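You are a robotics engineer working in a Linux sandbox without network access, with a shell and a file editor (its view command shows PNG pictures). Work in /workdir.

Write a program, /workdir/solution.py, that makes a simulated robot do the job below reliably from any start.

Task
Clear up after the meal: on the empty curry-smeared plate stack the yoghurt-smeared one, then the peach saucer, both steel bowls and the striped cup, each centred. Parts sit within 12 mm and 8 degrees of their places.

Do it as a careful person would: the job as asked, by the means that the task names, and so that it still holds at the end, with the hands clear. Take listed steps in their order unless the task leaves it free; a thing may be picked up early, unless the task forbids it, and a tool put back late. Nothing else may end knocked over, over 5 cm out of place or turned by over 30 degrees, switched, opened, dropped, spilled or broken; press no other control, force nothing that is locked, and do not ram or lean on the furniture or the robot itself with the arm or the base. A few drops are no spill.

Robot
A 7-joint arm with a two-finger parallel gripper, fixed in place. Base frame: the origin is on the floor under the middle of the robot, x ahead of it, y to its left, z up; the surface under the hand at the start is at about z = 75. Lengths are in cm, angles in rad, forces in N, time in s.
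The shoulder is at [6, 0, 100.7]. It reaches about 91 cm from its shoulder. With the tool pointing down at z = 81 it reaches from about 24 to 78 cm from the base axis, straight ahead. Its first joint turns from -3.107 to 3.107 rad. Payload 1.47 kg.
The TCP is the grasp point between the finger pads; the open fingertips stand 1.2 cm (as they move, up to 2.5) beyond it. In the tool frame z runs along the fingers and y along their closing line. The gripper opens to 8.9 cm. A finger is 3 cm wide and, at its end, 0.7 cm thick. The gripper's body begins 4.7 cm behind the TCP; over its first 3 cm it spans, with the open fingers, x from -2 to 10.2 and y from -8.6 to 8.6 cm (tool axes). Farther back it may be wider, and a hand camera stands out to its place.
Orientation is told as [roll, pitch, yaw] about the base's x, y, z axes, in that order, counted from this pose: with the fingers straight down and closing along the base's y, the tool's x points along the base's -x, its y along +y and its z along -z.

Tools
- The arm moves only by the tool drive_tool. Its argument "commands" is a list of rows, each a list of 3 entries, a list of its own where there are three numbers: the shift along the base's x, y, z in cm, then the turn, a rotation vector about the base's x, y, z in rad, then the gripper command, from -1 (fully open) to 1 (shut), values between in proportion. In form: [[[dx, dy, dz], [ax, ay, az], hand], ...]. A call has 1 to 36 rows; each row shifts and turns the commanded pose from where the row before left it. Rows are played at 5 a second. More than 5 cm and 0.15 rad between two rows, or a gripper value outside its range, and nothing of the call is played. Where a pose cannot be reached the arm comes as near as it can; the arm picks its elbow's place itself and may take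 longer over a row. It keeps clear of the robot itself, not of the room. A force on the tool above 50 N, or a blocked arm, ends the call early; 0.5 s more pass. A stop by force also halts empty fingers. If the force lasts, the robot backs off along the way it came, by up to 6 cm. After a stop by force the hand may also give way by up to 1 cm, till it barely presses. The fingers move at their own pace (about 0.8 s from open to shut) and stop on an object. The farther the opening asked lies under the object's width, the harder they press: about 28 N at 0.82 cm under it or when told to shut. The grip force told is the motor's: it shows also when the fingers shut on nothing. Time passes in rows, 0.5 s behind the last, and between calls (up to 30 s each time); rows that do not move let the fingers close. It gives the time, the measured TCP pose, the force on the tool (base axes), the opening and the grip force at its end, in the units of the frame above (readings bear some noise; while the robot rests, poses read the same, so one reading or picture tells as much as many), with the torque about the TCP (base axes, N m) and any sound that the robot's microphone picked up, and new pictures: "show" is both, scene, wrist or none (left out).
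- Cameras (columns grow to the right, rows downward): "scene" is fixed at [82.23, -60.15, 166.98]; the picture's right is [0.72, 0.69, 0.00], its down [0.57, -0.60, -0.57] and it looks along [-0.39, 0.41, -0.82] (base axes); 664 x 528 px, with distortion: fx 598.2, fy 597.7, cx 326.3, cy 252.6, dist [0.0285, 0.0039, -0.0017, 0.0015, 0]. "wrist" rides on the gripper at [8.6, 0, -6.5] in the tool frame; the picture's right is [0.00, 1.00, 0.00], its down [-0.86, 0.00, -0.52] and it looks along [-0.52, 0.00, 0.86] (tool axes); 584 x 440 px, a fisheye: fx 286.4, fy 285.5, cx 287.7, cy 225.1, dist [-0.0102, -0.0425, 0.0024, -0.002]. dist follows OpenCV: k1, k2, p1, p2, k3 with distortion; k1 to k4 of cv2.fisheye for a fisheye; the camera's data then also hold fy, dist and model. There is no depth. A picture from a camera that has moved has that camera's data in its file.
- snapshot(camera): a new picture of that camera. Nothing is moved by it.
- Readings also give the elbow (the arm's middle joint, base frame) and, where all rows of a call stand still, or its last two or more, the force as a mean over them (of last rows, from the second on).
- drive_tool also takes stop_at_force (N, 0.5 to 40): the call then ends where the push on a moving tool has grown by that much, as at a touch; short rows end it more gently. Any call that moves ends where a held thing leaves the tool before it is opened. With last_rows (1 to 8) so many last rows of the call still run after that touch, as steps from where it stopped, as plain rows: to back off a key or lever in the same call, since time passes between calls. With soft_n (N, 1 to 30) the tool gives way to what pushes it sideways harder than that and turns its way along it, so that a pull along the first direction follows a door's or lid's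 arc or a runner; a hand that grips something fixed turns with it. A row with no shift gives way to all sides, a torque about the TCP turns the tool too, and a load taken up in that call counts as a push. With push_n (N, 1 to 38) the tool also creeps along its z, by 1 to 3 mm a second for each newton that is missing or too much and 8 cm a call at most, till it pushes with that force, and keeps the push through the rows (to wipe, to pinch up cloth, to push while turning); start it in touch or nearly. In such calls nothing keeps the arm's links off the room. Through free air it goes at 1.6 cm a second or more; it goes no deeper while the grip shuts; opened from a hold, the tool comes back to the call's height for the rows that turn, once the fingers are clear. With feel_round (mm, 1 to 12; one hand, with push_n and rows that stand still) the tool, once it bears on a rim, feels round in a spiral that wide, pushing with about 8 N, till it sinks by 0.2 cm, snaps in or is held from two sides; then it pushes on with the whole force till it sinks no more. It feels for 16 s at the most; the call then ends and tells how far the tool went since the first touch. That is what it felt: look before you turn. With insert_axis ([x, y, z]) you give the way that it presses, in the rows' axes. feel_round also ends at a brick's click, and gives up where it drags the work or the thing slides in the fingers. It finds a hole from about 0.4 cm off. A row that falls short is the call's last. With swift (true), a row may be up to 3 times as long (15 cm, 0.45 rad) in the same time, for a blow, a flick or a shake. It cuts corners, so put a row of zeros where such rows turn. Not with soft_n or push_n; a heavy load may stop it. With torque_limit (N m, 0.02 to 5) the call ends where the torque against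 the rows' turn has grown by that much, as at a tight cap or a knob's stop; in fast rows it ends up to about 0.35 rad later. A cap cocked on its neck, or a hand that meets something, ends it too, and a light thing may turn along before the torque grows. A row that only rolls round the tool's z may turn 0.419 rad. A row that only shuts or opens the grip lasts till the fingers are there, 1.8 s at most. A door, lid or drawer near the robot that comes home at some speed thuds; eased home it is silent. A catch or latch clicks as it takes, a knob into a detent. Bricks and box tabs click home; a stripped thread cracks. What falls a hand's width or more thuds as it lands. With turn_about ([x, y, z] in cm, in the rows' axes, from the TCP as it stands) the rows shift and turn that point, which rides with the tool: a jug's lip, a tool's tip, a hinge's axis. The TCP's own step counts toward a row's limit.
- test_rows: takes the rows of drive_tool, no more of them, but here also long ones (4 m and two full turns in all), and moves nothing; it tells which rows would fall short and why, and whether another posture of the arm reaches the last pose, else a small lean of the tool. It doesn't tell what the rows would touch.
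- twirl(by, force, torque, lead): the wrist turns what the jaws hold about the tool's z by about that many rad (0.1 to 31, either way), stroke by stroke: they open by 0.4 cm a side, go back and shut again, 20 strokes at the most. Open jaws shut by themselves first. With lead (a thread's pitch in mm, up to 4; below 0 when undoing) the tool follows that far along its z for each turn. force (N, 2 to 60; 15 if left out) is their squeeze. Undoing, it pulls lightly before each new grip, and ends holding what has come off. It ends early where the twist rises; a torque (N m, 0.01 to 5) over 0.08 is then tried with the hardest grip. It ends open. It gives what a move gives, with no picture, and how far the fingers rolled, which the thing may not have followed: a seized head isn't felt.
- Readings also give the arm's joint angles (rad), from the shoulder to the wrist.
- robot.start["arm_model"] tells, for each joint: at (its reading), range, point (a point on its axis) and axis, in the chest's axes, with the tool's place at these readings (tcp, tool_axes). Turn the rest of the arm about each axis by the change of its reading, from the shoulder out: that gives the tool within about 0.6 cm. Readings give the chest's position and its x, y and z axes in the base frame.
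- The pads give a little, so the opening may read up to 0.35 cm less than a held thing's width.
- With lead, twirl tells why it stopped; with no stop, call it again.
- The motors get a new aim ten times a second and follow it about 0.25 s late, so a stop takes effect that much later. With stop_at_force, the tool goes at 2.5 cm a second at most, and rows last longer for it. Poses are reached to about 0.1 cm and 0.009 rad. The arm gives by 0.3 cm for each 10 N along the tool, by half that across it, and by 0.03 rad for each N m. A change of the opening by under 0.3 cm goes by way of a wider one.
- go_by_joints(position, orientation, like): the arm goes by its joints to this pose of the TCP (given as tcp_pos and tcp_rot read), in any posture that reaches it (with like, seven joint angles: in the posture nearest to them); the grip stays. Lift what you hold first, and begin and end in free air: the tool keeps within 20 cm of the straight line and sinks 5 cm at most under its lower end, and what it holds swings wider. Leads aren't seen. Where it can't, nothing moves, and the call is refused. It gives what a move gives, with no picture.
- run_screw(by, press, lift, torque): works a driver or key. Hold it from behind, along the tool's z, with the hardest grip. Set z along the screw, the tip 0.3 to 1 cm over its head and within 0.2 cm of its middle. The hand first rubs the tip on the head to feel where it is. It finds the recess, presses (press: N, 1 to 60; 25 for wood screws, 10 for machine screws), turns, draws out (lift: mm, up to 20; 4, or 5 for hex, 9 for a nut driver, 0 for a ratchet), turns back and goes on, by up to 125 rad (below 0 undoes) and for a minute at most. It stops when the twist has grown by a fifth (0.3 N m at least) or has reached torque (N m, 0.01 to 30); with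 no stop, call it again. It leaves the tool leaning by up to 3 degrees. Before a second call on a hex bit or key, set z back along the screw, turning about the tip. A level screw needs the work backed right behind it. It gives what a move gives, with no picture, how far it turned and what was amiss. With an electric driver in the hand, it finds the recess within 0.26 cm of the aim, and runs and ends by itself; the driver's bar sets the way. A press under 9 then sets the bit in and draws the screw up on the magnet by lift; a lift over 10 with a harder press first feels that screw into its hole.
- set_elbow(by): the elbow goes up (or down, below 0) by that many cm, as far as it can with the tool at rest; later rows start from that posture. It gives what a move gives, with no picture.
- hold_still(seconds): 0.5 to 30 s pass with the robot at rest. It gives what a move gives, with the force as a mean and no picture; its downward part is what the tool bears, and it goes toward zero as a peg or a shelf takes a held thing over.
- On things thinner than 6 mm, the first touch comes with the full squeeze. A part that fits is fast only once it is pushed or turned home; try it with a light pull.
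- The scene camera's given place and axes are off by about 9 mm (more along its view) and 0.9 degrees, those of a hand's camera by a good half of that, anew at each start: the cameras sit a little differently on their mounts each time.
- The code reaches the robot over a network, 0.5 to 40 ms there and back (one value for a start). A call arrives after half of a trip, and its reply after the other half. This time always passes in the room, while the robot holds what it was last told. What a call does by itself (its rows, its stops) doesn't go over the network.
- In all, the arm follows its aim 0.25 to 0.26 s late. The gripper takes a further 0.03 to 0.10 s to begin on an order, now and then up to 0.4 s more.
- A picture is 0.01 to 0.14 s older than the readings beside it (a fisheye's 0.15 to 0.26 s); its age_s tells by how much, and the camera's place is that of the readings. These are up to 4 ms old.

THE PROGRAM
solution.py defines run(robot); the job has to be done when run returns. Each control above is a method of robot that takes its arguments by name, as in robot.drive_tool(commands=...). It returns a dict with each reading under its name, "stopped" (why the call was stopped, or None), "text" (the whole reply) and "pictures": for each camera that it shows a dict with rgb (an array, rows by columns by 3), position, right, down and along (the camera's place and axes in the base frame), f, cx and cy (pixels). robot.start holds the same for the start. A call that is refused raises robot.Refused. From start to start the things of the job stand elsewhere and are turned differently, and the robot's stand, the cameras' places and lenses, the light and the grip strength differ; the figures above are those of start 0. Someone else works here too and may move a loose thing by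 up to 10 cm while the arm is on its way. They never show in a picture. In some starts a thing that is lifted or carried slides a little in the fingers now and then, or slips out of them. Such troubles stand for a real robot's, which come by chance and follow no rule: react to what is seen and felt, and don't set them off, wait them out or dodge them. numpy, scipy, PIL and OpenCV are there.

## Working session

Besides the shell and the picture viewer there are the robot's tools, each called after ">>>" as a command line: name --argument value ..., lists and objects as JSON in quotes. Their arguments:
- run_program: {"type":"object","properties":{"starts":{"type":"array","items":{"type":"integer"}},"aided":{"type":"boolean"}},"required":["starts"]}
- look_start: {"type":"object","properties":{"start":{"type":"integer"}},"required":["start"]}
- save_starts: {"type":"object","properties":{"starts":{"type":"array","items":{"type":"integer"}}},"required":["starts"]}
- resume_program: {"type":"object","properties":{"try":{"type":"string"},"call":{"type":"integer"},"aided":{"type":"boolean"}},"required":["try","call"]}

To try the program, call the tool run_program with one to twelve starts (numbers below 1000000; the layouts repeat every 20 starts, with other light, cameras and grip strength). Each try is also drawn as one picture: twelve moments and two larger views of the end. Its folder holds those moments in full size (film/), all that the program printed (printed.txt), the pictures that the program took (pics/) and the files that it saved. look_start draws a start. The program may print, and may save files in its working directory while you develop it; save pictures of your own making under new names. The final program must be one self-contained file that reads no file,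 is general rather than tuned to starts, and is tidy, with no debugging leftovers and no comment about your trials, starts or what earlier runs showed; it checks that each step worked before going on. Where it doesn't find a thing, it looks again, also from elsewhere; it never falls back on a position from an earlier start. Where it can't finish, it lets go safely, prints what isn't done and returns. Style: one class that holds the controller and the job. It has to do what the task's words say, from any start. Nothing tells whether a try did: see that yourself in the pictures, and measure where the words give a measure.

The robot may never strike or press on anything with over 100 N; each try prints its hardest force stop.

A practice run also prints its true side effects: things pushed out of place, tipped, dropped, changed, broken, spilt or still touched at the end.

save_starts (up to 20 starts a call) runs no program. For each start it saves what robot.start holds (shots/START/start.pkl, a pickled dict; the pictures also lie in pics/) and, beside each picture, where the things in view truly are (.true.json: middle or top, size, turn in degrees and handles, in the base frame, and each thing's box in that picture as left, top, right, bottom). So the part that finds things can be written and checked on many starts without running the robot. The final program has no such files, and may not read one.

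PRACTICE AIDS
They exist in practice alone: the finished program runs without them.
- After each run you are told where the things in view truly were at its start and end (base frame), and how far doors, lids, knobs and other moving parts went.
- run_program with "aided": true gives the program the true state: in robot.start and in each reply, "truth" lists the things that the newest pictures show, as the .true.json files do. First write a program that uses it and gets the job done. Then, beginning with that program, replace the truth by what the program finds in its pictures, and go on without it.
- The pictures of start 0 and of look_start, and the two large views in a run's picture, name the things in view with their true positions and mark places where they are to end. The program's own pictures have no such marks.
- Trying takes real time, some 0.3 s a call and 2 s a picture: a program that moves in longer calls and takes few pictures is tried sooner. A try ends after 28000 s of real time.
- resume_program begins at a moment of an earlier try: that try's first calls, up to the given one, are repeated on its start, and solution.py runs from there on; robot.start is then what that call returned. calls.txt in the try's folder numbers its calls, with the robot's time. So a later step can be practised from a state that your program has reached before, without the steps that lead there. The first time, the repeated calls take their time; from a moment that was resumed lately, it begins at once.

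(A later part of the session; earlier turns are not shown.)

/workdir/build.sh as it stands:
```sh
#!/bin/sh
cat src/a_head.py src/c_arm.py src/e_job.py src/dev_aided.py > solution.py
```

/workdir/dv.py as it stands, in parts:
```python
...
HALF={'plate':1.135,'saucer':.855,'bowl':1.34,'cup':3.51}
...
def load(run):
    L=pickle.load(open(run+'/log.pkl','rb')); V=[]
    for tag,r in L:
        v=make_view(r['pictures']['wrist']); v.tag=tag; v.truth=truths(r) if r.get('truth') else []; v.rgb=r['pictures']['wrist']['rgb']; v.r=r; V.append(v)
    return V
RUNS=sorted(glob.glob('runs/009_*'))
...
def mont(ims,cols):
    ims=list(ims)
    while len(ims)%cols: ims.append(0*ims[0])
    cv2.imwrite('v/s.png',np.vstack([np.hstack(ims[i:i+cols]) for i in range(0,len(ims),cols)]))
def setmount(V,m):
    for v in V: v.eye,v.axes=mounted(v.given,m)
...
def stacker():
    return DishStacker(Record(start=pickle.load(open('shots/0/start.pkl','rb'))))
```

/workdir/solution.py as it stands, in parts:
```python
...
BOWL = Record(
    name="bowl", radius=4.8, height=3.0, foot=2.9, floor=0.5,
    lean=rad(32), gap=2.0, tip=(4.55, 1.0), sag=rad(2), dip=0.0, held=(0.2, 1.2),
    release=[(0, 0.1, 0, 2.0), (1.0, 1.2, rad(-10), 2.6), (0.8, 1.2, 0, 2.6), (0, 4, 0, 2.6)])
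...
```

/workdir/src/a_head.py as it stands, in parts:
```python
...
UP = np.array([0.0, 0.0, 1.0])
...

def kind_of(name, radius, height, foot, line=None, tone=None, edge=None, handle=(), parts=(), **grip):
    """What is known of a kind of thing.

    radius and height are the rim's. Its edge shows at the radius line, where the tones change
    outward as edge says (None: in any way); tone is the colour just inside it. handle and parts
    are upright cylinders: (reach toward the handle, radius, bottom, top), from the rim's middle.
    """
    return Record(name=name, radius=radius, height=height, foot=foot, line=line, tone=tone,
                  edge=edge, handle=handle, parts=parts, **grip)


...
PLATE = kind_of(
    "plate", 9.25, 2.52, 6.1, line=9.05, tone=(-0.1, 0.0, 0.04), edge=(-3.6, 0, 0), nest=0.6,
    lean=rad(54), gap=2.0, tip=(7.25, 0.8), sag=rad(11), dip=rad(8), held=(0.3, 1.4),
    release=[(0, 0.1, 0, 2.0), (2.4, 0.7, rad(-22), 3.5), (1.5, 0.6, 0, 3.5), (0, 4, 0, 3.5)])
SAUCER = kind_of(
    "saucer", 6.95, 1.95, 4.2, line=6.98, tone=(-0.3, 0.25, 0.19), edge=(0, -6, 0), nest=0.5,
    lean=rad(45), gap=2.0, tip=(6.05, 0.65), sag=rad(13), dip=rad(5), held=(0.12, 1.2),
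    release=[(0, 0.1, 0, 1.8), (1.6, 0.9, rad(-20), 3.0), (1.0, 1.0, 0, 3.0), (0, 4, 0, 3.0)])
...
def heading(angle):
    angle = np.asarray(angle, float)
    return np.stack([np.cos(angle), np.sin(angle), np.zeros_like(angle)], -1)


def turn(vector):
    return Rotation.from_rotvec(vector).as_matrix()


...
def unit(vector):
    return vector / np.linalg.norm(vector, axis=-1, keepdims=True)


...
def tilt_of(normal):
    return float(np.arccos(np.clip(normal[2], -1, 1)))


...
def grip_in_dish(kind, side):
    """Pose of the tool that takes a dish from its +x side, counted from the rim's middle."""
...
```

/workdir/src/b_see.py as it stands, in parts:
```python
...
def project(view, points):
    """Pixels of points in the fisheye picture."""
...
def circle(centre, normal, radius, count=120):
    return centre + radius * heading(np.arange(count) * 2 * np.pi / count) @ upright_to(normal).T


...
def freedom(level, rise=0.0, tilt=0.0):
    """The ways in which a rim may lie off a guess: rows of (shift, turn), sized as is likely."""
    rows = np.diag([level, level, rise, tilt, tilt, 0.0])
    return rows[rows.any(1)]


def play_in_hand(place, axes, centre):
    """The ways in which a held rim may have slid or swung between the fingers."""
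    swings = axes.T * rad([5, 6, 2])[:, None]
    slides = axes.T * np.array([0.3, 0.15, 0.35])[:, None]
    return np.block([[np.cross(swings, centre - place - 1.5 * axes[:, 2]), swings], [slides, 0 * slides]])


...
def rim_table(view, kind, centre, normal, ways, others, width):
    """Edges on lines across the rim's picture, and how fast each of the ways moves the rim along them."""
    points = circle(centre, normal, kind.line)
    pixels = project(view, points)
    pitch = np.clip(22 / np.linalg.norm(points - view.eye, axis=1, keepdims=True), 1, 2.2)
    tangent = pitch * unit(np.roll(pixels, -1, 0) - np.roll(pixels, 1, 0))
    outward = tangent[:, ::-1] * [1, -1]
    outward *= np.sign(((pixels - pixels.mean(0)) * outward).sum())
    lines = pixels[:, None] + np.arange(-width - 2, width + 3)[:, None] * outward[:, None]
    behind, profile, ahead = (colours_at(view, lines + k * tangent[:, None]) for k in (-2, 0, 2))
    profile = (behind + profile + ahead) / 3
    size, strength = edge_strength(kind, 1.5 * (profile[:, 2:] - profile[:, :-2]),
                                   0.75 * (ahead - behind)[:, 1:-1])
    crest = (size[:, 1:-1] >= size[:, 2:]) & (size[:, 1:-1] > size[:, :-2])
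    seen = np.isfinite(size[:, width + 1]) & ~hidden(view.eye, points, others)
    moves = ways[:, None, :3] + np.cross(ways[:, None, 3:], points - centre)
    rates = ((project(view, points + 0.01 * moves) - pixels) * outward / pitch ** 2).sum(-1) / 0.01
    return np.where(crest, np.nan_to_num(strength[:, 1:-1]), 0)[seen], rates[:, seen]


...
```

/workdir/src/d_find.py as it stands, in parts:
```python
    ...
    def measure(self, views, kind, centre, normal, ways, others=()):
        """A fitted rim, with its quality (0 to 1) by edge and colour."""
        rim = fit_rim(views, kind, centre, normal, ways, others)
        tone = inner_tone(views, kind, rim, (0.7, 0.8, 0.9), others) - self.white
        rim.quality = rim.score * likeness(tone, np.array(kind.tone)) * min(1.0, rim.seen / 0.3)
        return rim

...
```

```bash
cd /workdir && cat t12.py && echo ------- && cat t13.py && echo ------ && cat t10.py && echo ----- && cat t9.py && cat show.py && ls runs
```

```text
from dv import *
D=pickle.load(open('cal.pkl','rb')); ims=[]
for run in RUNS:
    V=load(run); d=stacker(); d.mount,d.white=D[run]; setmount(V,d.mount); last=None; out={}
    for v in V:
        w=v.tag.split()[0]
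        if w not in('hand','down'): continue
        n=v.tag[5:]; k=KIND[n.rstrip(' 12')]; p,R=v.r['pose']
        if n!=last: ih=v.r['belief'][n][2]; last=n
        c,nn=p+R@ih[0]-.2*UP*(k is not CUP),R@ih[1]
        f=d.measure([v],k,c,nn,play_in_hand(p,R,c)); u=min([u for u in v.truth if u.kind is k],key=lambda u:np.linalg.norm(u.centre-c))
        e=f.centre-u.centre-(f.normal-UP)*HALF[k.name]
        s=f'{apart(e,0*e):.2f},{e[2]:+.1f},t{np.degrees(tilt_of(f.normal)):.0f}/{u.tilt},q{f.quality:.2f}'
        fits=[(k,f)]
        cu=[u for u in v.truth if u.name==('curry plate' if k is PLATE else 'yoghurt plate')]
        if cu and apart(cu[0].centre,f.centre)<3:
            f.kind=k; g=d.measure([v],PLATE,cu[0].centre+[.3,-.3,0],UP,freedom(.5,.1),[f]+[o for o in v.truth if o.kind.height>20]); fits.append((PLATE,g))
            s+=f'|{apart(g.centre,cu[0].centre):.2f},q{g.quality:.2f},r{apart(g.centre-cu[0].centre,e):.2f}'
        out.setdefault(n,[]).append(s)
        if apart(e,0*e)>.45 or f.quality<.4: ims.append(draw(v,fits))
    print(run)
    for n in out: print('  ',n[:7],'  '.join(out[n]))
print(len(ims)); mont(ims[:12],4)
-------
from dv import *
D=pickle.load(open('cal.pkl','rb')); M=pickle.load(open('mounts.pkl','rb')); ims=[]
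for run in (RUNS[1],RUNS[4]):
    V=load(run); d=stacker(); d.mount,d.white=D[run]; setmount(V,M[run]); last=None; cnt=0
    for v in V:
        w=v.tag.split()[0]
        if w not in('hand',): continue
        n=v.tag[5:]; k=KIND[n.rstrip(' 12')]; p,R=v.r['pose']
        if n!=last: ih=v.r['belief'][n][2]; last=n; cnt=0
        cnt+=1
        if cnt!=2 or n[-1]=='1': continue
        c,nn=p+R@ih[0]-.2*UP*(k is not CUP),R@ih[1]
        f=d.measure([v],k,c,nn,play_in_hand(p,R,c)); u=min([u for u in v.truth if u.kind is k],key=lambda u:np.linalg.norm(u.centre-c))
        cu=[u for u in v.truth if u.name==('curry plate' if k is PLATE else 'yoghurt plate')]
        f.kind=k; g=d.measure([v],PLATE,cu[0].centre+[.3,-.3,0],UP,freedom(.5,.1),[f]+[o for o in v.truth if o.kind.height>20])
        print(n,R.T@(f.centre-u.centre),g.score,g.seen,inner_tone([v],PLATE,g,(.7,.8,.9),[f])-d.white)
        draw(v,[(k,Record(centre=u.centre,normal=f.normal))],(255,255,0)); ims.append(draw(v,[(k,f),(PLATE,g)])[:,80:510])
mont([cv2.resize(i,None,fx=1.25,fy=1.25) for i in ims],4)
------
from dv import *
M=pickle.load(open('mounts.pkl','rb')); D={}
for run in RUNS:
    V=load(run); S=[v for v in V if v.tag=='survey']; T=alltruth(V)
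    d=stacker(); d.take_stock(S); d.refine_stock(S); setmount(V,d.mount); gone=[]; out=[]
    for v in V[len(S):]:
        w=v.tag.split()[0]
        if w not in('plates','look','hover'): continue
        tgt=None
        for t in d.things:
            if not hasattr(t.kind,'gap'): continue
            u=min(v.truth,key=lambda u:apart(u.centre,t.centre)+99*(u.kind is not t.kind))
            if apart(u.centre,t.centre)>1.5 or u.kind is not t.kind or abs(u.centre[2]-t.centre[2])>.15: continue
            if t.kind is PLATE and not(w=='plates' or 'yog' in v.tag): continue
            f=d.measure([v],t.kind,t.centre,UP,freedom(.5,.5),d.others(t)); d.note_landmark(t,v,f)
            if w=='hover' and u.name in v.tag and np.linalg.norm(t.centre-v.eye)<25: tgt=(t,u)
        d.calibrate(V)
        if tgt:
            t,u=tgt; f=d.measure([v],t.kind,t.centre,UP,freedom(.5,.1),d.others(t)); e=d.mount-M[run]
            out.append(f'{t.name[:3]} e{apart(f.centre,u.centre):.2f} z{f.centre[2]-u.centre[2]:+.2f} q{f.quality:.2f} m{np.linalg.norm(e[:3]):.2f}')
    print(run[-7:],'; '.join(out)); D[run]=(d.mount,d.white)
pickle.dump(D,open('cal.pkl','wb'))
-----
from dv import *
M=pickle.load(open('mounts.pkl','rb')); D={}
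for run in RUNS:
    V=load(run); S=[v for v in V if v.tag=='survey']; P=[v for v in V if v.tag=='plates']; T=alltruth(V); o,ex,ey=frame(V)
    d=stacker(); t0=time.time(); miss=d.take_stock(S); e=d.mount-M[run]; print(run,miss,'mount err',e[:3],np.degrees(e[3:]),round(time.time()-t0,1)); d.refine_stock(S)
    h1={t.name:t.debug for t in d.things if hasattr(t,'debug')}
    setmount(P,d.mount)
    for v in P:
        for t in d.things:
            if hasattr(t.kind,'gap'): d.note_landmark(t,v,d.measure([v],t.kind,t.centre,UP,freedom(.5,.5),d.others(t)))
    d.calibrate(V); e=d.mount-M[run]; print('    mount err',e[:3],np.degrees(e[3:])); d.refine_stock(S+P); d.find_holder(S+P)
    out=[]
    for t in d.things:
        u=min(T,key=lambda u:apart(u.centre,t.centre)); c=t.centre-o
        s=f'{t.name[:6]} {apart(u.centre,t.centre):.2f}' if u.kind is t.kind else f'{t.name[:6]}@{c@ex:.1f},{c@ey:.1f}'
        if t.kind.handle:
            if t.kind is CUP: d.find_handle(t,[v for v in V if v.tag=='look striped cup']); h1['cup']=t.debug; d.find_handle(t,S+P)
            for b in (h1[t.name],t.debug): s+=f' [{b[0]:.2f}/{b[1]:.2f} {np.degrees((b[2]-u.handle+np.pi)%(2*np.pi)-np.pi):.0f}]'
        if t.kind is PLATE: s+=f' {u.name[:3]} {100*np.array([smear(v,t,d.others(t)) for v in S+P]).round(3)}'.replace(' nan','').replace('  ',' ')
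        out.append(s)
    print('    '+'; '.join(out)); D[run]=(d.mount,d.white)
pickle.dump(D,open('cal.pkl','wb'))
import pickle,sys,cv2,numpy as np
L=pickle.load(open(sys.argv[1]+'/log.pkl','rb'))
cols=int(sys.argv[2]) if len(sys.argv)>2 else 3
sel=[int(x) for x in sys.argv[3].split(',')] if len(sys.argv)>3 else None
ims=[];k=0
for tag,r in L:
    for c,p in r.get('pictures',{}).items():
        if sel is None or k in sel:
            im=p['rgb'][:,:,::-1].copy()
            if c=='scene': im=cv2.resize(im,(553,440))
            o=np.zeros((440,584,3),np.uint8); o[:,:im.shape[1]]=im
            cv2.putText(o,f'{k} {tag}',(3,18),0,.6,(0,255,255),2); ims.append(o)
        k+=1
while len(ims)%cols: ims.append(np.zeros_like(ims[0]))
cv2.imwrite('v/s.png',np.vstack([np.hstack(ims[i:i+cols]) for i in range(0,len(ims),cols)]))
002_start10
003_start10
004_start10
005_start10
006_start10
007_start10
007_start5
008_start0
008_start16
008_start5
008_start7
009_start0
009_start12
009_start16
009_start3
009_start5
009_start9
```

```bash
cd /workdir && time python3 t13.py && time python3 t12.py && python3 t13.py >/dev/null
```

```text
yoghurt plate [-0.15  0.32 -0.43] 0.8819694 0.39166666666666666 [-0.88  0.02  0.07]
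peach saucer [ 0.08 -0.27 -0.89] 0.9573046 0.4583333333333333 [-0.72  0.03  0.07]
steel bowl 2 [ 0.01 -0.03 -0.12] 0.72035927 0.6166666666666667 [-0.58  0.04  0.06]
striped cup [ 0.29 -0.03 -0.25] 0.6385097 0.675 [-0.5   0.03  0.06]
yoghurt plate [-0.18 -0.03 -0.37] 0.70766234 0.48333333333333334 [-0.81  0.02  0.07]
peach saucer [-0.03 -0.3  -0.88] 0.6076879 0.4 [-0.75  0.03  0.06]
steel bowl 2 [ 0.16 -0.01 -0.11] 0.7050126 0.5833333333333334 [-0.68  0.07  0.06]
runs/009_start0
   yoghurt 0.38,+0.0,t2/3,q0.92  0.29,-0.0,t4/3,q0.74|0.42,q0.26,r0.43  0.45,+0.1,t6/5,q0.92|0.28,q0.38,r0.24  0.28,+1.4,t5/0,q0.77|0.34,q0.29,r0.21
   peach s 0.75,+0.2,t3/3,q0.80  0.47,+0.0,t4/3,q0.91|0.04,q0.23,r0.44  0.74,+0.2,t2/2,q0.86|0.04,q0.38,r0.70  0.66,+0.0,t1/2,q0.78|0.12,q0.56,r0.54
   steel b 0.19,+0.0,t4/5,q0.83  0.26,+0.1,t4/5,q0.83|0.46,q0.62,r0.20  0.22,+0.1,t4/5,q0.88|0.33,q0.80,r0.17
   steel b 0.16,+0.1,t4/5,q0.81  0.16,+0.0,t4/4,q0.82|0.10,q0.13,r0.25  0.11,+0.1,t3/4,q0.85|0.13,q0.00,r0.08
   striped 0.02,-0.0,t0/0,q0.80  0.15,+0.1,t1/0,q0.55|0.16,q0.00,r0.29  0.14,+0.1,t1/0,q0.60|0.13,q0.00,r0.26
runs/009_start12
   yoghurt 0.22,+0.1,t2/2,q0.97  0.39,-0.1,t4/2,q0.82|0.29,q0.04,r0.55  0.29,+0.1,t6/6,q0.88|0.17,q0.27,r0.16  0.21,-0.0,t5/6,q0.86|0.15,q0.13,r0.35
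   peach s 0.76,+0.1,t3/1,q0.75  0.80,+0.2,t3/1,q0.87|0.09,q0.25,r0.76  0.72,+0.1,t2/3,q0.88|0.10,q0.33,r0.65  0.66,+0.0,t1/3,q0.72|0.07,q0.72,r0.66
   steel b 0.11,+0.1,t4/4,q0.80  0.23,+0.1,t4/4,q0.89|0.21,q0.00,r0.03  0.16,+0.2,t3/5,q0.88|0.11,q0.63,r0.12
   steel b 0.01,+0.1,t4/4,q0.84  0.08,+0.1,t5/4,q0.85|0.10,q0.35,r0.03  0.02,+0.1,t4/4,q0.86|0.02,q0.37,r0.04
   striped 0.05,-0.1,t1/0,q0.66  0.23,+0.2,t1/0,q0.60|0.27,q0.29,r0.35  0.23,+0.2,t1/0,q0.68|0.10,q0.30,r0.32
runs/009_start16
   yoghurt 0.36,+0.1,t0/1,q0.90  0.36,+0.2,t0/1,q0.85|0.11,q0.48,r0.47  0.32,+0.1,t7/7,q0.84|0.06,q0.48,r0.36  0.30,+0.1,t7/7,q0.84|0.19,q0.63,r0.49
   peach s 0.55,-0.0,t5/2,q0.56  0.50,-0.0,t5/2,q0.64|0.11,q0.83,r0.61  0.44,-0.0,t1/3,q0.57|0.11,q0.66,r0.51  0.54,+0.1,t3/3,q0.61|0.06,q0.57,r0.52
   steel b 0.09,+0.2,t4/5,q0.80  0.14,+0.1,t5/5,q0.74|0.12,q0.63,r0.02  0.14,+0.1,t5/5,q0.76|0.13,q0.77,r0.14
   steel b 0.17,+0.1,t4/4,q0.89  0.20,+0.1,t4/4,q0.93|0.13,q0.55,r0.19  0.12,+0.1,t6/5,q0.78|0.19,q0.55,r0.20
   striped 0.08,+0.1,t1/0,q0.75  0.11,+0.1,t1/0,q0.46|0.11,q0.28,r0.21  0.13,+0.3,t1/0,q0.64|0.29,q0.00,r0.39
runs/009_start3
   yoghurt 0.09,+0.1,t1/2,q0.95  0.39,-0.2,t1/3,q0.57|0.07,q0.20,r0.46  0.42,-0.0,t9/10,q0.63|0.08,q0.17,r0.42  0.41,+0.2,t10/10,q0.92|0.05,q0.38,r0.46
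   peach s 0.58,+0.0,t5/3,q0.51  0.78,+0.1,t4/2,q0.77|0.18,q0.62,r0.85  0.89,+0.2,t2/3,q0.81|0.09,q0.46,r0.94  0.75,+0.2,t1/3,q0.78|0.13,q0.53,r0.83
   steel b 0.05,+0.2,t5/5,q0.92  0.12,+0.1,t4/4,q0.93|0.12,q0.69,r0.01  0.25,+0.2,t5/5,q0.84|0.14,q0.78,r0.13
   steel b 0.08,+0.1,t5/5,q0.93  0.15,+0.2,t5/5,q0.94|0.04,q0.84,r0.12  0.14,+0.2,t5/5,q0.92|0.10,q0.81,r0.04
   striped 0.06,+0.1,t0/0,q0.72  0.13,-0.2,t5/5,q0.36|0.17,q0.66,r0.27  0.09,-0.0,t5/4,q0.33|0.16,q0.60,r0.25
runs/009_start5
   yoghurt 0.46,+0.1,t1/1,q0.94  0.39,+0.1,t1/1,q0.93|0.16,q0.06,r0.49  0.33,+0.1,t8/7,q0.96|0.14,q0.10,r0.29  0.30,+0.1,t7/7,q0.94|0.18,q0.08,r0.37
   peach s 0.68,+0.1,t4/3,q0.77  0.75,+0.1,t4/2,q0.89|0.33,q0.12,r1.04  0.72,+0.2,t2/3,q0.90|0.41,q0.12,r1.11  0.66,+0.1,t1/3,q0.74|0.21,q0.57,r0.51
   steel b 0.24,+0.0,t5/5,q0.90  0.13,+0.1,t5/5,q0.88|0.13,q0.18,r0.02  0.06,+0.0,t5/5,q0.89|0.12,q0.58,r0.06
   steel b 0.17,-0.1,t4/4,q0.83  0.11,+0.1,t4/4,q0.95|0.21,q0.04,r0.11  0.15,-0.0,t5/4,q0.93|0.21,q0.00,r0.20
runs/009_start9
   yoghurt 0.33,+0.2,t1/2,q0.95  0.31,+0.2,t1/1,q0.94|0.16,q0.54,r0.17  0.12,+0.2,t6/6,q0.90|0.15,q0.27,r0.18  0.12,+0.2,t6/6,q0.89|0.15,q0.20,r0.19
   peach s 0.73,+0.2,t4/3,q0.78  0.83,+0.2,t3/2,q0.79|0.44,q0.10,r0.54  0.77,+0.3,t3/4,q0.79|0.27,q0.22,r0.50  0.73,+0.2,t2/4,q0.72|0.09,q0.66,r0.82
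   steel b 0.04,+0.3,t4/5,q0.89  0.05,+0.2,t6/5,q0.84|0.12,q0.42,r0.07  0.07,+0.2,t5/5,q0.84|0.11,q0.61,r0.05
   striped 0.28,+0.2,t1/0,q0.77  0.29,-0.3,t4/1,q0.40|0.13,q0.24,r0.24  0.15,+0.3,t1/1,q0.43|0.07,q0.37,r0.16
27
real	0m2.619s
user	0m2.911s
sys	0m0.297s

real	0m8.773s
user	0m11.812s
sys	0m0.371s
```

View /workdir/v/s.png

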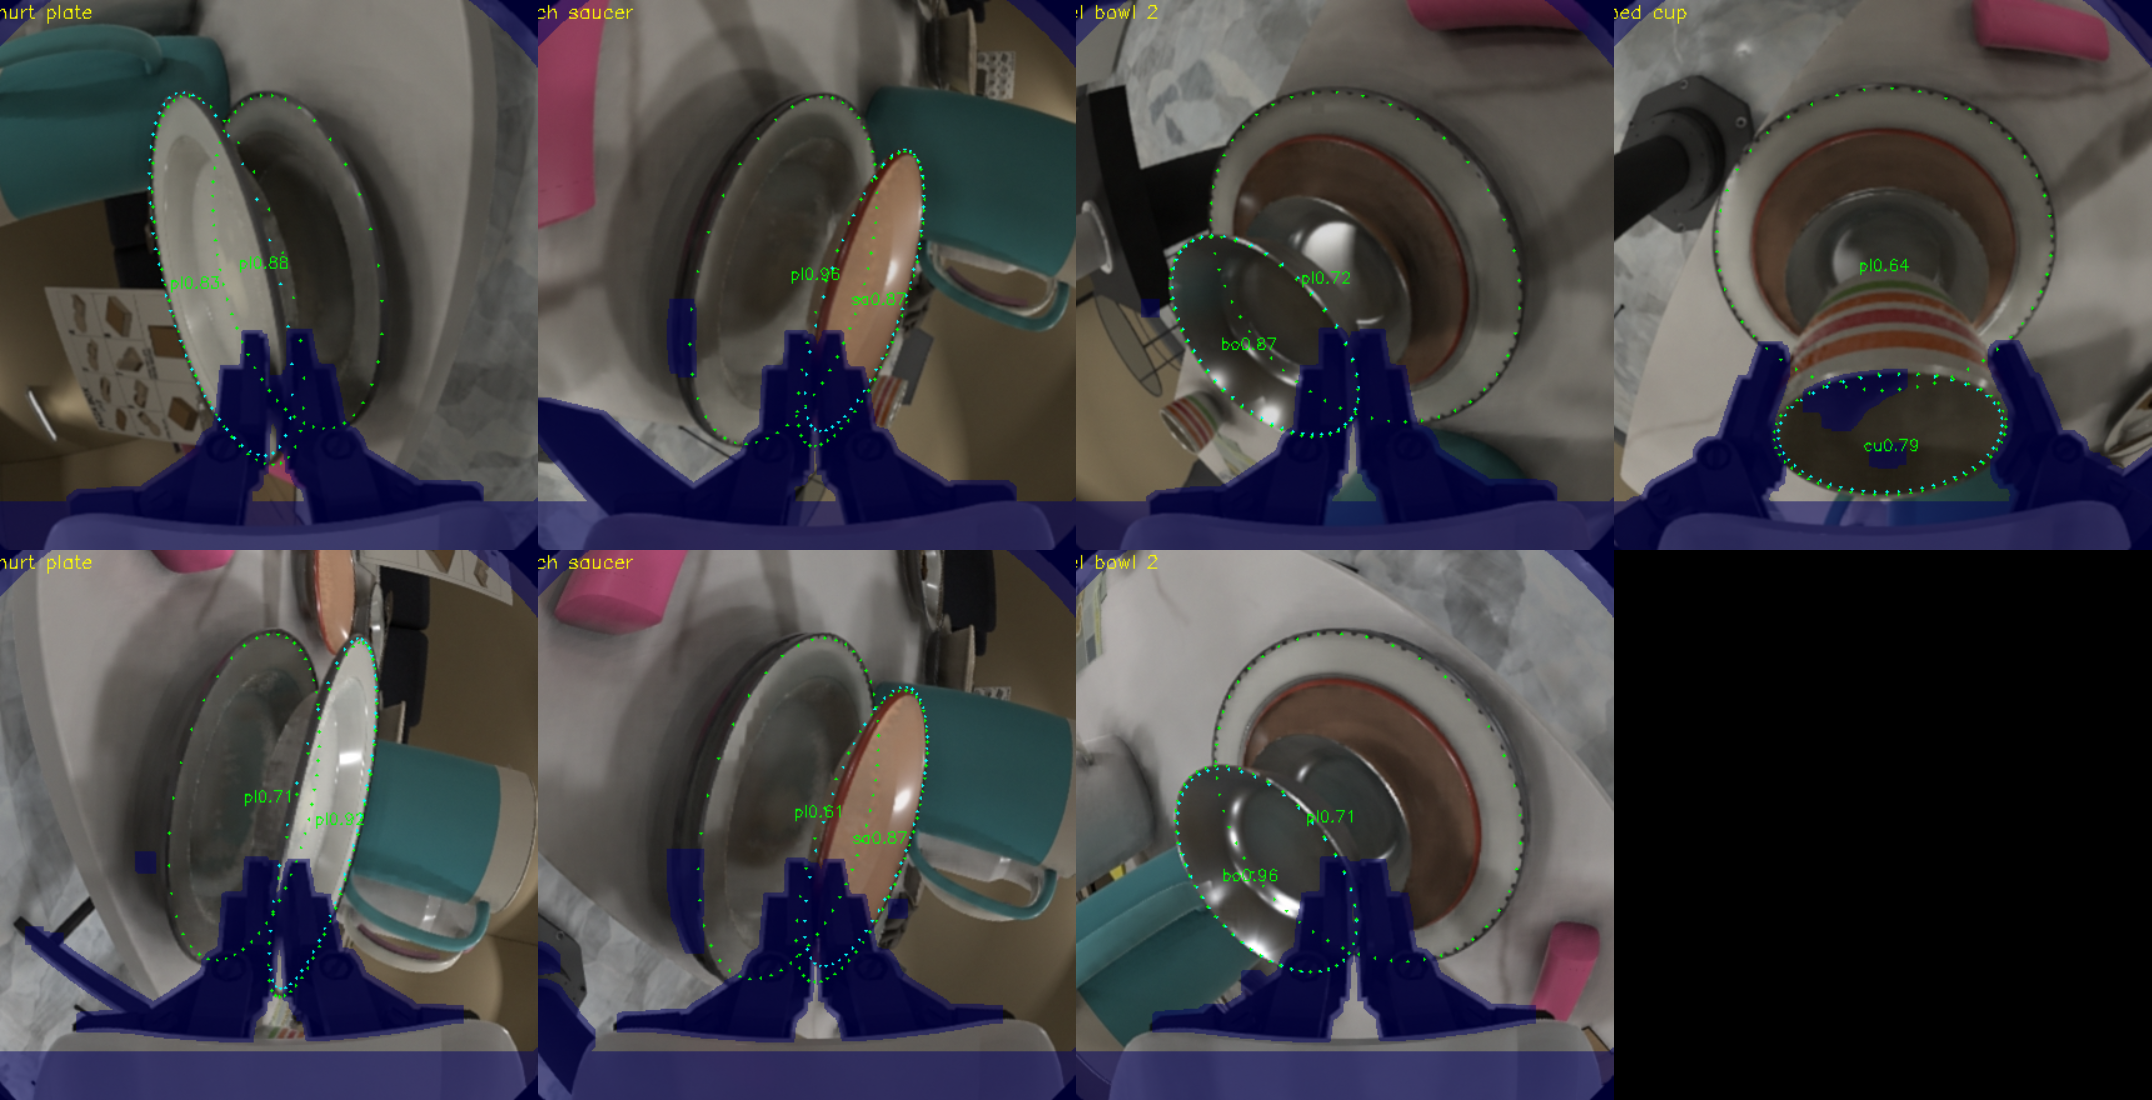

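```bash
cd /workdir && python3 - <<'E'
import re
s=open('src/b_see.py').read()
s=s.replace('''    points = circle(centre, normal, kind.line)
    pixels = project(view, points)
    pitch = np.clip(22 / np.linalg.norm(points - view.eye, axis=1, keepdims=True), 1, 2.2)
''','''    points = circle(centre, normal, kind.line - kind.bead)
    aside = unit(np.cross(np.cross(normal, points - centre), points - view.eye))
    points += kind.bead * aside * np.sign((aside * (points - centre)).sum())
    pixels = project(view, points)
    pitch = np.clip(22 / np.linalg.norm(points - view.eye, axis=1, keepdims=True), 1, 2.2)
''')
open('src/b_see.py','w').write(s)
s=open('src/a_head.py').read()
s=s.replace("line=None, tone=None, edge=None, handle=(), parts=(), **grip):","line=None, bead=0.0, tone=None, edge=None, handle=(), parts=(),\n            **grip):")
s=s.replace("line=line, tone=tone,","line=line, bead=bead, tone=tone,")
open('src/a_head.py','w').write(s)
E
cat > t14.py <<'E'
from dv import *
D=pickle.load(open('cal.pkl','rb')); M=pickle.load(open('mounts.pkl','rb'))
A=[]
for run in RUNS:
    V=load(run); setmount(V,M[run]); A.append((run,[v for v in V if v.tag.split()[0] in('hand','hover','look') and ('yog' in v.tag or 'sauc' in v.tag)]))
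d=stacker()
for k,name,beads in ((SAUCER,'peach saucer',(0,.1,.2,.3)),(PLATE,'yoghurt plate',(-.1,0,.1,.2))):
  for b in beads:
    k.bead=b; E=[];H=[];T=[]
    for run,V in A:
        d.white=D[run][1]; ih=None
        for v in V:
            if name not in v.tag: continue
            u=[u for u in v.truth if u.name==name][0]; p,R=v.r['pose']
            if v.tag.startswith('hand'):
                ih=ih or v.r['belief'][name][2]
                c,nn=p+R@ih[0]-.2*UP,R@ih[1]
                f=d.measure([v],k,c,nn,play_in_hand(p,R,c)); e=f.centre-u.centre-(f.normal-UP)*HALF[k.name]
                out=unit((p-c)*[1,1,0]); E.append([e@out,e@np.cross(UP,out),e[2],f.score]); T.append(np.degrees(tilt_of(f.normal))-u.tilt)
            else:
                f=d.measure([v],k,u.centre,UP,freedom(.5,.5)); e=f.centre-u.centre; o=unit((v.eye-u.centre)*[1,1,0]); H.append([e@o,e[2],f.score])
    print(name,b,'hand',np.mean(E,0),np.std(E,0),'tilt',np.mean(T).round(1),np.std(T).round(1),'hover',np.mean(H,0),np.std(H,0))
E
python3 t14.py
```

```text
peach saucer 0 hand [0.72 0.02 0.13 0.75] [0.15 0.08 0.11 0.13] tilt 0.9 1.6 hover [-0.01 -0.02  0.91] [0.07 0.06 0.02]
peach saucer 0.1 hand [0.68 0.02 0.07 0.7 ] [0.14 0.09 0.11 0.13] tilt 0.9 1.5 hover [-0.02 -0.05  0.91] [0.06 0.06 0.02]
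peach saucer 0.2 hand [ 0.65  0.03 -0.01  0.63] [0.13 0.14 0.11 0.16] tilt 1.0 1.7 hover [-0.02 -0.06  0.91] [0.06 0.07 0.02]
peach saucer 0.3 hand [ 0.6  -0.02 -0.11  0.58] [0.15 0.15 0.13 0.15] tilt 0.9 2.0 hover [-0.04 -0.09  0.91] [0.07 0.09 0.02]
yoghurt plate -0.1 hand [ 0.23 -0.07  0.13  0.93] [0.12 0.11 0.05 0.04] tilt 0.0 0.3 hover [0.04 0.06 0.85] [0.12 0.05 0.08]
yoghurt plate 0 hand [ 0.24 -0.05  0.07  0.88] [0.15 0.16 0.1  0.1 ] tilt 0.1 0.7 hover [0.02 0.03 0.85] [0.1  0.04 0.08]
yoghurt plate 0.1 hand [ 0.22 -0.04  0.    0.84] [0.13 0.2  0.11 0.11] tilt 0.0 0.9 hover [0.02 0.   0.85] [0.11 0.03 0.09]
yoghurt plate 0.2 hand [ 0.21 -0.01 -0.1   0.77] [0.1  0.28 0.12 0.09] tilt -0.1 1.0 hover [ 0.01 -0.04  0.84] [0.1  0.04 0.09]
```

```bash
cd /workdir && cat > t15.py <<'E'
from dv import *
D=pickle.load(open('cal.pkl','rb')); M=pickle.load(open('mounts.pkl','rb')); ims=[]
for run in (RUNS[1],RUNS[3]):
    V=load(run); d=stacker(); d.mount,d.white=D[run]; setmount(V,M[run])
    v=[v for v in V if v.tag=='hand peach saucer'][0]; k=SAUCER; n='peach saucer'; p,R=v.r['pose']; ih=v.r['belief'][n][2]
    c,nn=p+R@ih[0]-.2*UP,R@ih[1]
    f=d.measure([v],k,c,nn,play_in_hand(p,R,c)); u=[u for u in v.truth if u.kind is k][0]
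    print(R.T@(c-p),R.T@(f.centre-p),R.T@(u.centre-p),R.T@f.normal,R.T@UP,u.tilt,[t for t in v.r['truth'] if t['name']==n])
    Z=3; im=cv2.resize(np.clip(v.rgb[:,:,::-1]*1.5,0,255).astype(np.uint8),None,fx=Z,fy=Z,interpolation=cv2.INTER_CUBIC)
    for cc,col in((f.centre,(0,255,0)),(u.centre,(255,255,0))):
        for q in project(v,circle(cc,f.normal,k.line,60)): cv2.circle(im,tuple(int((x+.5)*Z) for x in q),2,col,-1)
    ims.append(im[90*Z:380*Z,170*Z:420*Z])
mont(ims,2)
E
python3 t15.py
```

```text
[0.   2.5  6.77] [0.04 3.14 5.97] [-0.04  3.43  6.85] [-0.01  0.84 -0.55] [ 0.    0.86 -0.5 ] 1 [{'name': 'peach saucer', 'centre': [76.4, -4.8, 79.6], 'size': [13.8, 13.8, 2.2], 'yaw': -140.0, 'tilt': 1, 'foot_top_z': [78.3, 80.9]}]
[-0.   -2.49  6.77] [ 0.05 -3.16  6.11] [ 0.02 -3.51  6.81] [-0.01 -0.82 -0.57] [ 0.   -0.87 -0.5 ] 3 [{'name': 'peach saucer', 'centre': [42.2, 45.6, 79.6], 'size': [13.8, 13.8, 2.2], 'yaw': -81.0, 'tilt': 3, 'foot_top_z': [78.1, 81.1]}]
```

View /workdir/v/s.png

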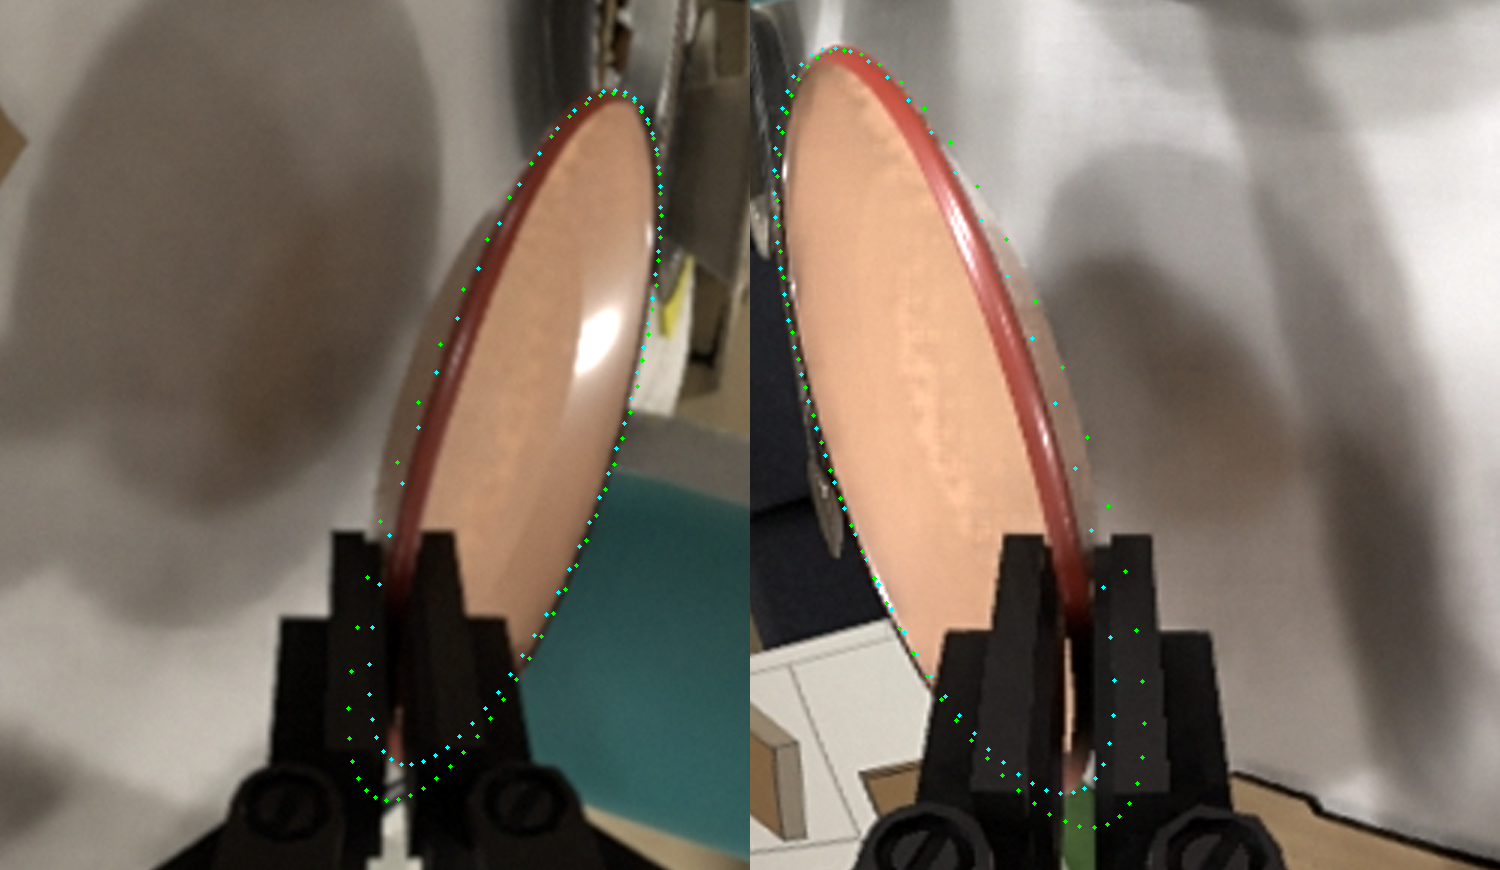

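```bash
cd /workdir && cat > t14.py <<'E'
from dv import *
D=pickle.load(open('cal.pkl','rb')); M=pickle.load(open('mounts.pkl','rb'))
A=[]
for run in RUNS:
    V=load(run); setmount(V,M[run]); A.append((run,[v for v in V if v.tag.split()[0] in('hand','hover','look','survey') and ('sauc' in v.tag or v.tag=='survey')]))
d=stacker(); k=SAUCER; name='peach saucer'
for edge,line in (((0,-6,0),6.98),((-2,0,-8),6.75),((-3,2,-6),6.75),((-4,0,-6),6.75),((-4,0,-3),6.75),((-5,0,0),6.75),((-4,0,-6),6.85),((-4,0,-6),6.65)):
    k.edge=edge; k.line=line; E=[];H=[];T=[];S=[]
    for run,V in A:
        d.white=D[run][1]; ih=None
        for v in V:
            u=[u for u in v.truth if u.name==name]; p,R=v.r['pose']
            if not u: continue
            u=u[0]
            if v.tag.startswith('hand'):
                ih=ih or v.r['belief'][name][2]
                c,nn=p+R@ih[0]-.2*UP,R@ih[1]
                f=d.measure([v],k,c,nn,play_in_hand(p,R,c)); e=f.centre-u.centre-(f.normal-UP)*HALF[k.name]
                out=unit((p-c)*[1,1,0]); E.append([e@out,e@np.cross(UP,out),e[2],f.score]); T.append(np.degrees(tilt_of(f.normal))-u.tilt)
            else:
                f=d.measure([v],k,u.centre,UP,freedom(.5,.5)); e=f.centre-u.centre; o=unit((v.eye-u.centre)*[1,1,0])
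                if f.seen>.9: (S if v.tag=='survey' else H).append([e@o,e[2],f.score])
    print(edge,line,'hand',np.mean(E,0),np.std(E,0),'tilt',np.mean(T).round(1),np.std(T).round(1),'hover',np.mean(H,0),np.std(H,0),'survey',np.median(S,0))
E
python3 t14.py
```

```text
(0, -6, 0) 6.98 hand [0.72 0.02 0.13 0.75] [0.15 0.08 0.11 0.13] tilt 0.9 1.6 hover [-0.02 -0.02  0.91] [0.07 0.06 0.02] survey [0.07 0.   0.82]
(-2, 0, -8) 6.75 hand [ 0.61 -0.02 -0.01  0.65] [0.12 0.24 0.09 0.1 ] tilt 1.1 2.3 hover [0.01 0.09 0.78] [0.08 0.08 0.06] survey [-0.   -0.02  0.75]
(-3, 2, -6) 6.75 hand [ 0.63 -0.13 -0.02  0.63] [0.12 0.25 0.11 0.09] tilt 1.3 2.3 hover [-0.05 -0.04  0.79] [0.06 0.06 0.06] survey [-0.22 -0.23  0.62]
(-4, 0, -6) 6.75 hand [ 0.63 -0.13 -0.02  0.67] [0.08 0.22 0.1  0.1 ] tilt 1.2 2.2 hover [-0.04 -0.    0.84] [0.06 0.06 0.05] survey [-0.21 -0.38  0.72]
(-4, 0, -3) 6.75 hand [ 0.65 -0.19 -0.    0.68] [0.12 0.23 0.1  0.09] tilt 1.0 2.1 hover [-0.05 -0.04  0.78] [0.06 0.06 0.06] survey [-0.27 -0.4   0.6 ]
(-5, 0, 0) 6.75 hand [ 0.65 -0.17 -0.01  0.7 ] [0.14 0.21 0.12 0.09] tilt 1.1 2.3 hover [-0.05 -0.08  0.78] [0.06 0.08 0.06] survey [-0.28 -0.41  0.5 ]
(-4, 0, -6) 6.85 hand [ 0.66 -0.14 -0.02  0.69] [0.13 0.17 0.12 0.1 ] tilt 1.2 2.2 hover [-0.2  -0.24  0.84] [0.1  0.1  0.04] survey [-0.6  -1.07  0.71]
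(-4, 0, -6) 6.65 hand [ 0.67 -0.2  -0.    0.66] [0.17 0.29 0.12 0.09] tilt 1.3 2.2 hover [0.11 0.2  0.83] [0.1  0.12 0.04] survey [ 0.   -0.    0.73]
```

```bash
cd /workdir && cat > t14.py <<'E'
from dv import *
D=pickle.load(open('cal.pkl','rb')); M=pickle.load(open('mounts.pkl','rb'))
A=[]
for run in RUNS:
    V=load(run); setmount(V,D[run][0]); A.append((run,[v for v in V if v.tag.split()[0] in('hand',)]))
d=stacker()
def nominal(k,side):
    place,axes=grip_in_dish(k,side); rim=axes.T@(k.radius*heading(0)-place)*[1,0,1]; tool=turn([0,k.sag,0])@axes
    return rim-k.radius*tool[0],tool[2]
for k,name,opts in ((SAUCER,'peach saucer',[((0,-6,0),6.98,0),((0,-6,0),6.98,.15),((-2,0,-8),6.75,0),((-4,0,-6),6.68,0)]),(PLATE,'yoghurt plate',[((-3.6,0,0),9.05,b) for b in (0,-.1,-.2)]),(BOWL,'steel bowl',[(None,4.76,0),(None,4.76,.05)])):
  for edge,line,bead in opts:
    k.edge=edge; k.line=line; k.bead=bead; E=[];T=[];P=[]
    for run,V in A:
        d.white=D[run][1]; last=None
        for v in V:
            if name not in v.tag: continue
            p,R=v.r['pose']; ih=v.r['belief'][v.tag[5:]][2]; ih=nominal(k,1 if ih[0][1]<0 else -1)
            c,nn=p+R@ih[0],R@ih[1]; u=min([u for u in v.truth if u.kind is k],key=lambda u:np.linalg.norm(u.centre-c))
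            f=d.measure([v],k,c,nn,play_in_hand(p,R,c)); e=f.centre-u.centre-(f.normal-UP)*HALF[k.name]
            out=unit((p-c)*[1,1,0]); E.append([e@out,e@np.cross(UP,out),e[2],f.score]); T.append(np.degrees(tilt_of(f.normal))-u.tilt)
            if v.tag!=last: e=c-u.centre; P.append([e@out,e@np.cross(UP,out),e[2]]); last=v.tag
    print(name,edge,line,bead,'hand',np.mean(E,0),np.std(E,0),'tilt',np.mean(T).round(1),np.std(T).round(1),'prior',np.mean(P,0),np.std(P,0))
E
python3 t14.py
```

```text
peach saucer (0, -6, 0) 6.98 0 hand [-0.22  0.1   0.03  0.87] [0.08 0.1  0.06 0.06] tilt 0.4 0.8 prior [-0.16 -0.    0.09] [0.04 0.05 0.07]
peach saucer (0, -6, 0) 6.98 0.15 hand [-0.23  0.1  -0.01  0.86] [0.07 0.11 0.07 0.06] tilt 0.0 0.3 prior [-0.16 -0.    0.09] [0.04 0.05 0.07]
peach saucer (-2, 0, -8) 6.75 0 hand [-0.2   0.04  0.09  0.85] [0.06 0.1  0.06 0.03] tilt 0.0 0.5 prior [-0.16 -0.    0.09] [0.04 0.05 0.07]
peach saucer (-4, 0, -6) 6.68 0 hand [-0.19  0.02  0.08  0.92] [0.09 0.08 0.06 0.05] tilt 0.1 0.5 prior [-0.16 -0.    0.09] [0.04 0.05 0.07]
yoghurt plate (-3.6, 0, 0) 9.05 0 hand [-0.34 -0.04  0.06  0.96] [0.1  0.16 0.06 0.02] tilt 0.0 0.6 prior [-0.33  0.04 -0.01] [0.05 0.04 0.15]
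yoghurt plate (-3.6, 0, 0) 9.05 -0.1 hand [-0.36 -0.03  0.08  0.96] [0.09 0.15 0.06 0.02] tilt 0.1 0.3 prior [-0.33  0.04 -0.01] [0.05 0.04 0.15]
yoghurt plate (-3.6, 0, 0) 9.05 -0.2 hand [-0.34 -0.01  0.11  0.96] [0.11 0.15 0.06 0.02] tilt 0.2 0.6 prior [-0.33  0.04 -0.01] [0.05 0.04 0.15]
steel bowl None 4.76 0 hand [-0.11 -0.06  0.1   0.87] [0.07 0.13 0.08 0.05] tilt -0.7 0.7 prior [0.01 0.   0.36] [0.05 0.03 0.07]
steel bowl None 4.76 0.05 hand [-0.12 -0.06  0.08  0.87] [0.07 0.12 0.08 0.05] tilt -1.0 0.7 prior [0.01 0.   0.36] [0.05 0.03 0.07]
```

```bash
cd /workdir && cat > t14.py <<'E'
from dv import *
D=pickle.load(open('cal.pkl','rb')); M=pickle.load(open('mounts.pkl','rb'))
A=[]
for run in RUNS:
    V=load(run); setmount(V,M[run]); A.append((run,[v for v in V if v.tag.split()[0] in('hand',)]))
d=stacker()
def nominal(k,side):
    place,axes=grip_in_dish(k,side); rim=axes.T@(k.radius*heading(0)-place)*[1,0,1]; tool=turn([0,k.sag,0])@axes
    return rim-k.radius*tool[0],tool[2]
for k,name,opts in ((SAUCER,'peach saucer',[((0,-6,0),6.98,.15),((-4,0,-6),6.68,0)]),(PLATE,'yoghurt plate',[((-3.6,0,0),9.05,b) for b in (0,-.1)]),(BOWL,'steel bowl',[(None,4.76,0)])):
  for edge,line,bead in opts:
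   s=''
   for dz in (-1,-.5,0,.5):
    k.edge=edge; k.line=line; k.bead=bead; E=[];T=[];P=[]
    for run,V in A:
        d.white=D[run][1]; last=None
        for v in V:
            if name not in v.tag: continue
            p,R=v.r['pose']; ih=v.r['belief'][v.tag[5:]][2]; ih=nominal(k,1 if ih[0][1]<0 else -1)
            c,nn=p+R@(ih[0]+dz*UP),R@ih[1]; u=min([u for u in v.truth if u.kind is k],key=lambda u:np.linalg.norm(u.centre-c))
            w=play_in_hand(p,R,c); w[5]*=2
            f=d.measure([v],k,c,nn,w); e=f.centre-u.centre-(f.normal-UP)*HALF[k.name]
            out=unit((p-c)*[1,1,0]); E.append([e@out,f.score])
    s+=f' | {np.mean(E,0)} {np.std(E,0)[0]:.2f}'
   print(name,edge,line,bead,s)
E
python3 t14.py
```

```text
peach saucer (0, -6, 0) 6.98 0.15  | [-0.02  0.86] 0.11 | [-0.1   0.86] 0.11 | [-0.3   0.87] 0.09 | [-0.52  0.87] 0.10
peach saucer (-4, 0, -6) 6.68 0  | [0.19 0.92] 0.13 | [0.01 0.93] 0.13 | [-0.15  0.92] 0.15 | [-0.33  0.92] 0.16
yoghurt plate (-3.6, 0, 0) 9.05 0  | [-0.06  0.95] 0.12 | [-0.22  0.96] 0.12 | [-0.51  0.96] 0.12 | [-0.72  0.97] 0.14
yoghurt plate (-3.6, 0, 0) 9.05 -0.1  | [-0.06  0.95] 0.12 | [-0.28  0.97] 0.15 | [-0.5   0.97] 0.13 | [-0.74  0.97] 0.12
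steel bowl None 4.76 0  | [-0.1   0.86] 0.13 | [-0.15  0.87] 0.07 | [-0.25  0.87] 0.08 | [-0.31  0.88] 0.09
```

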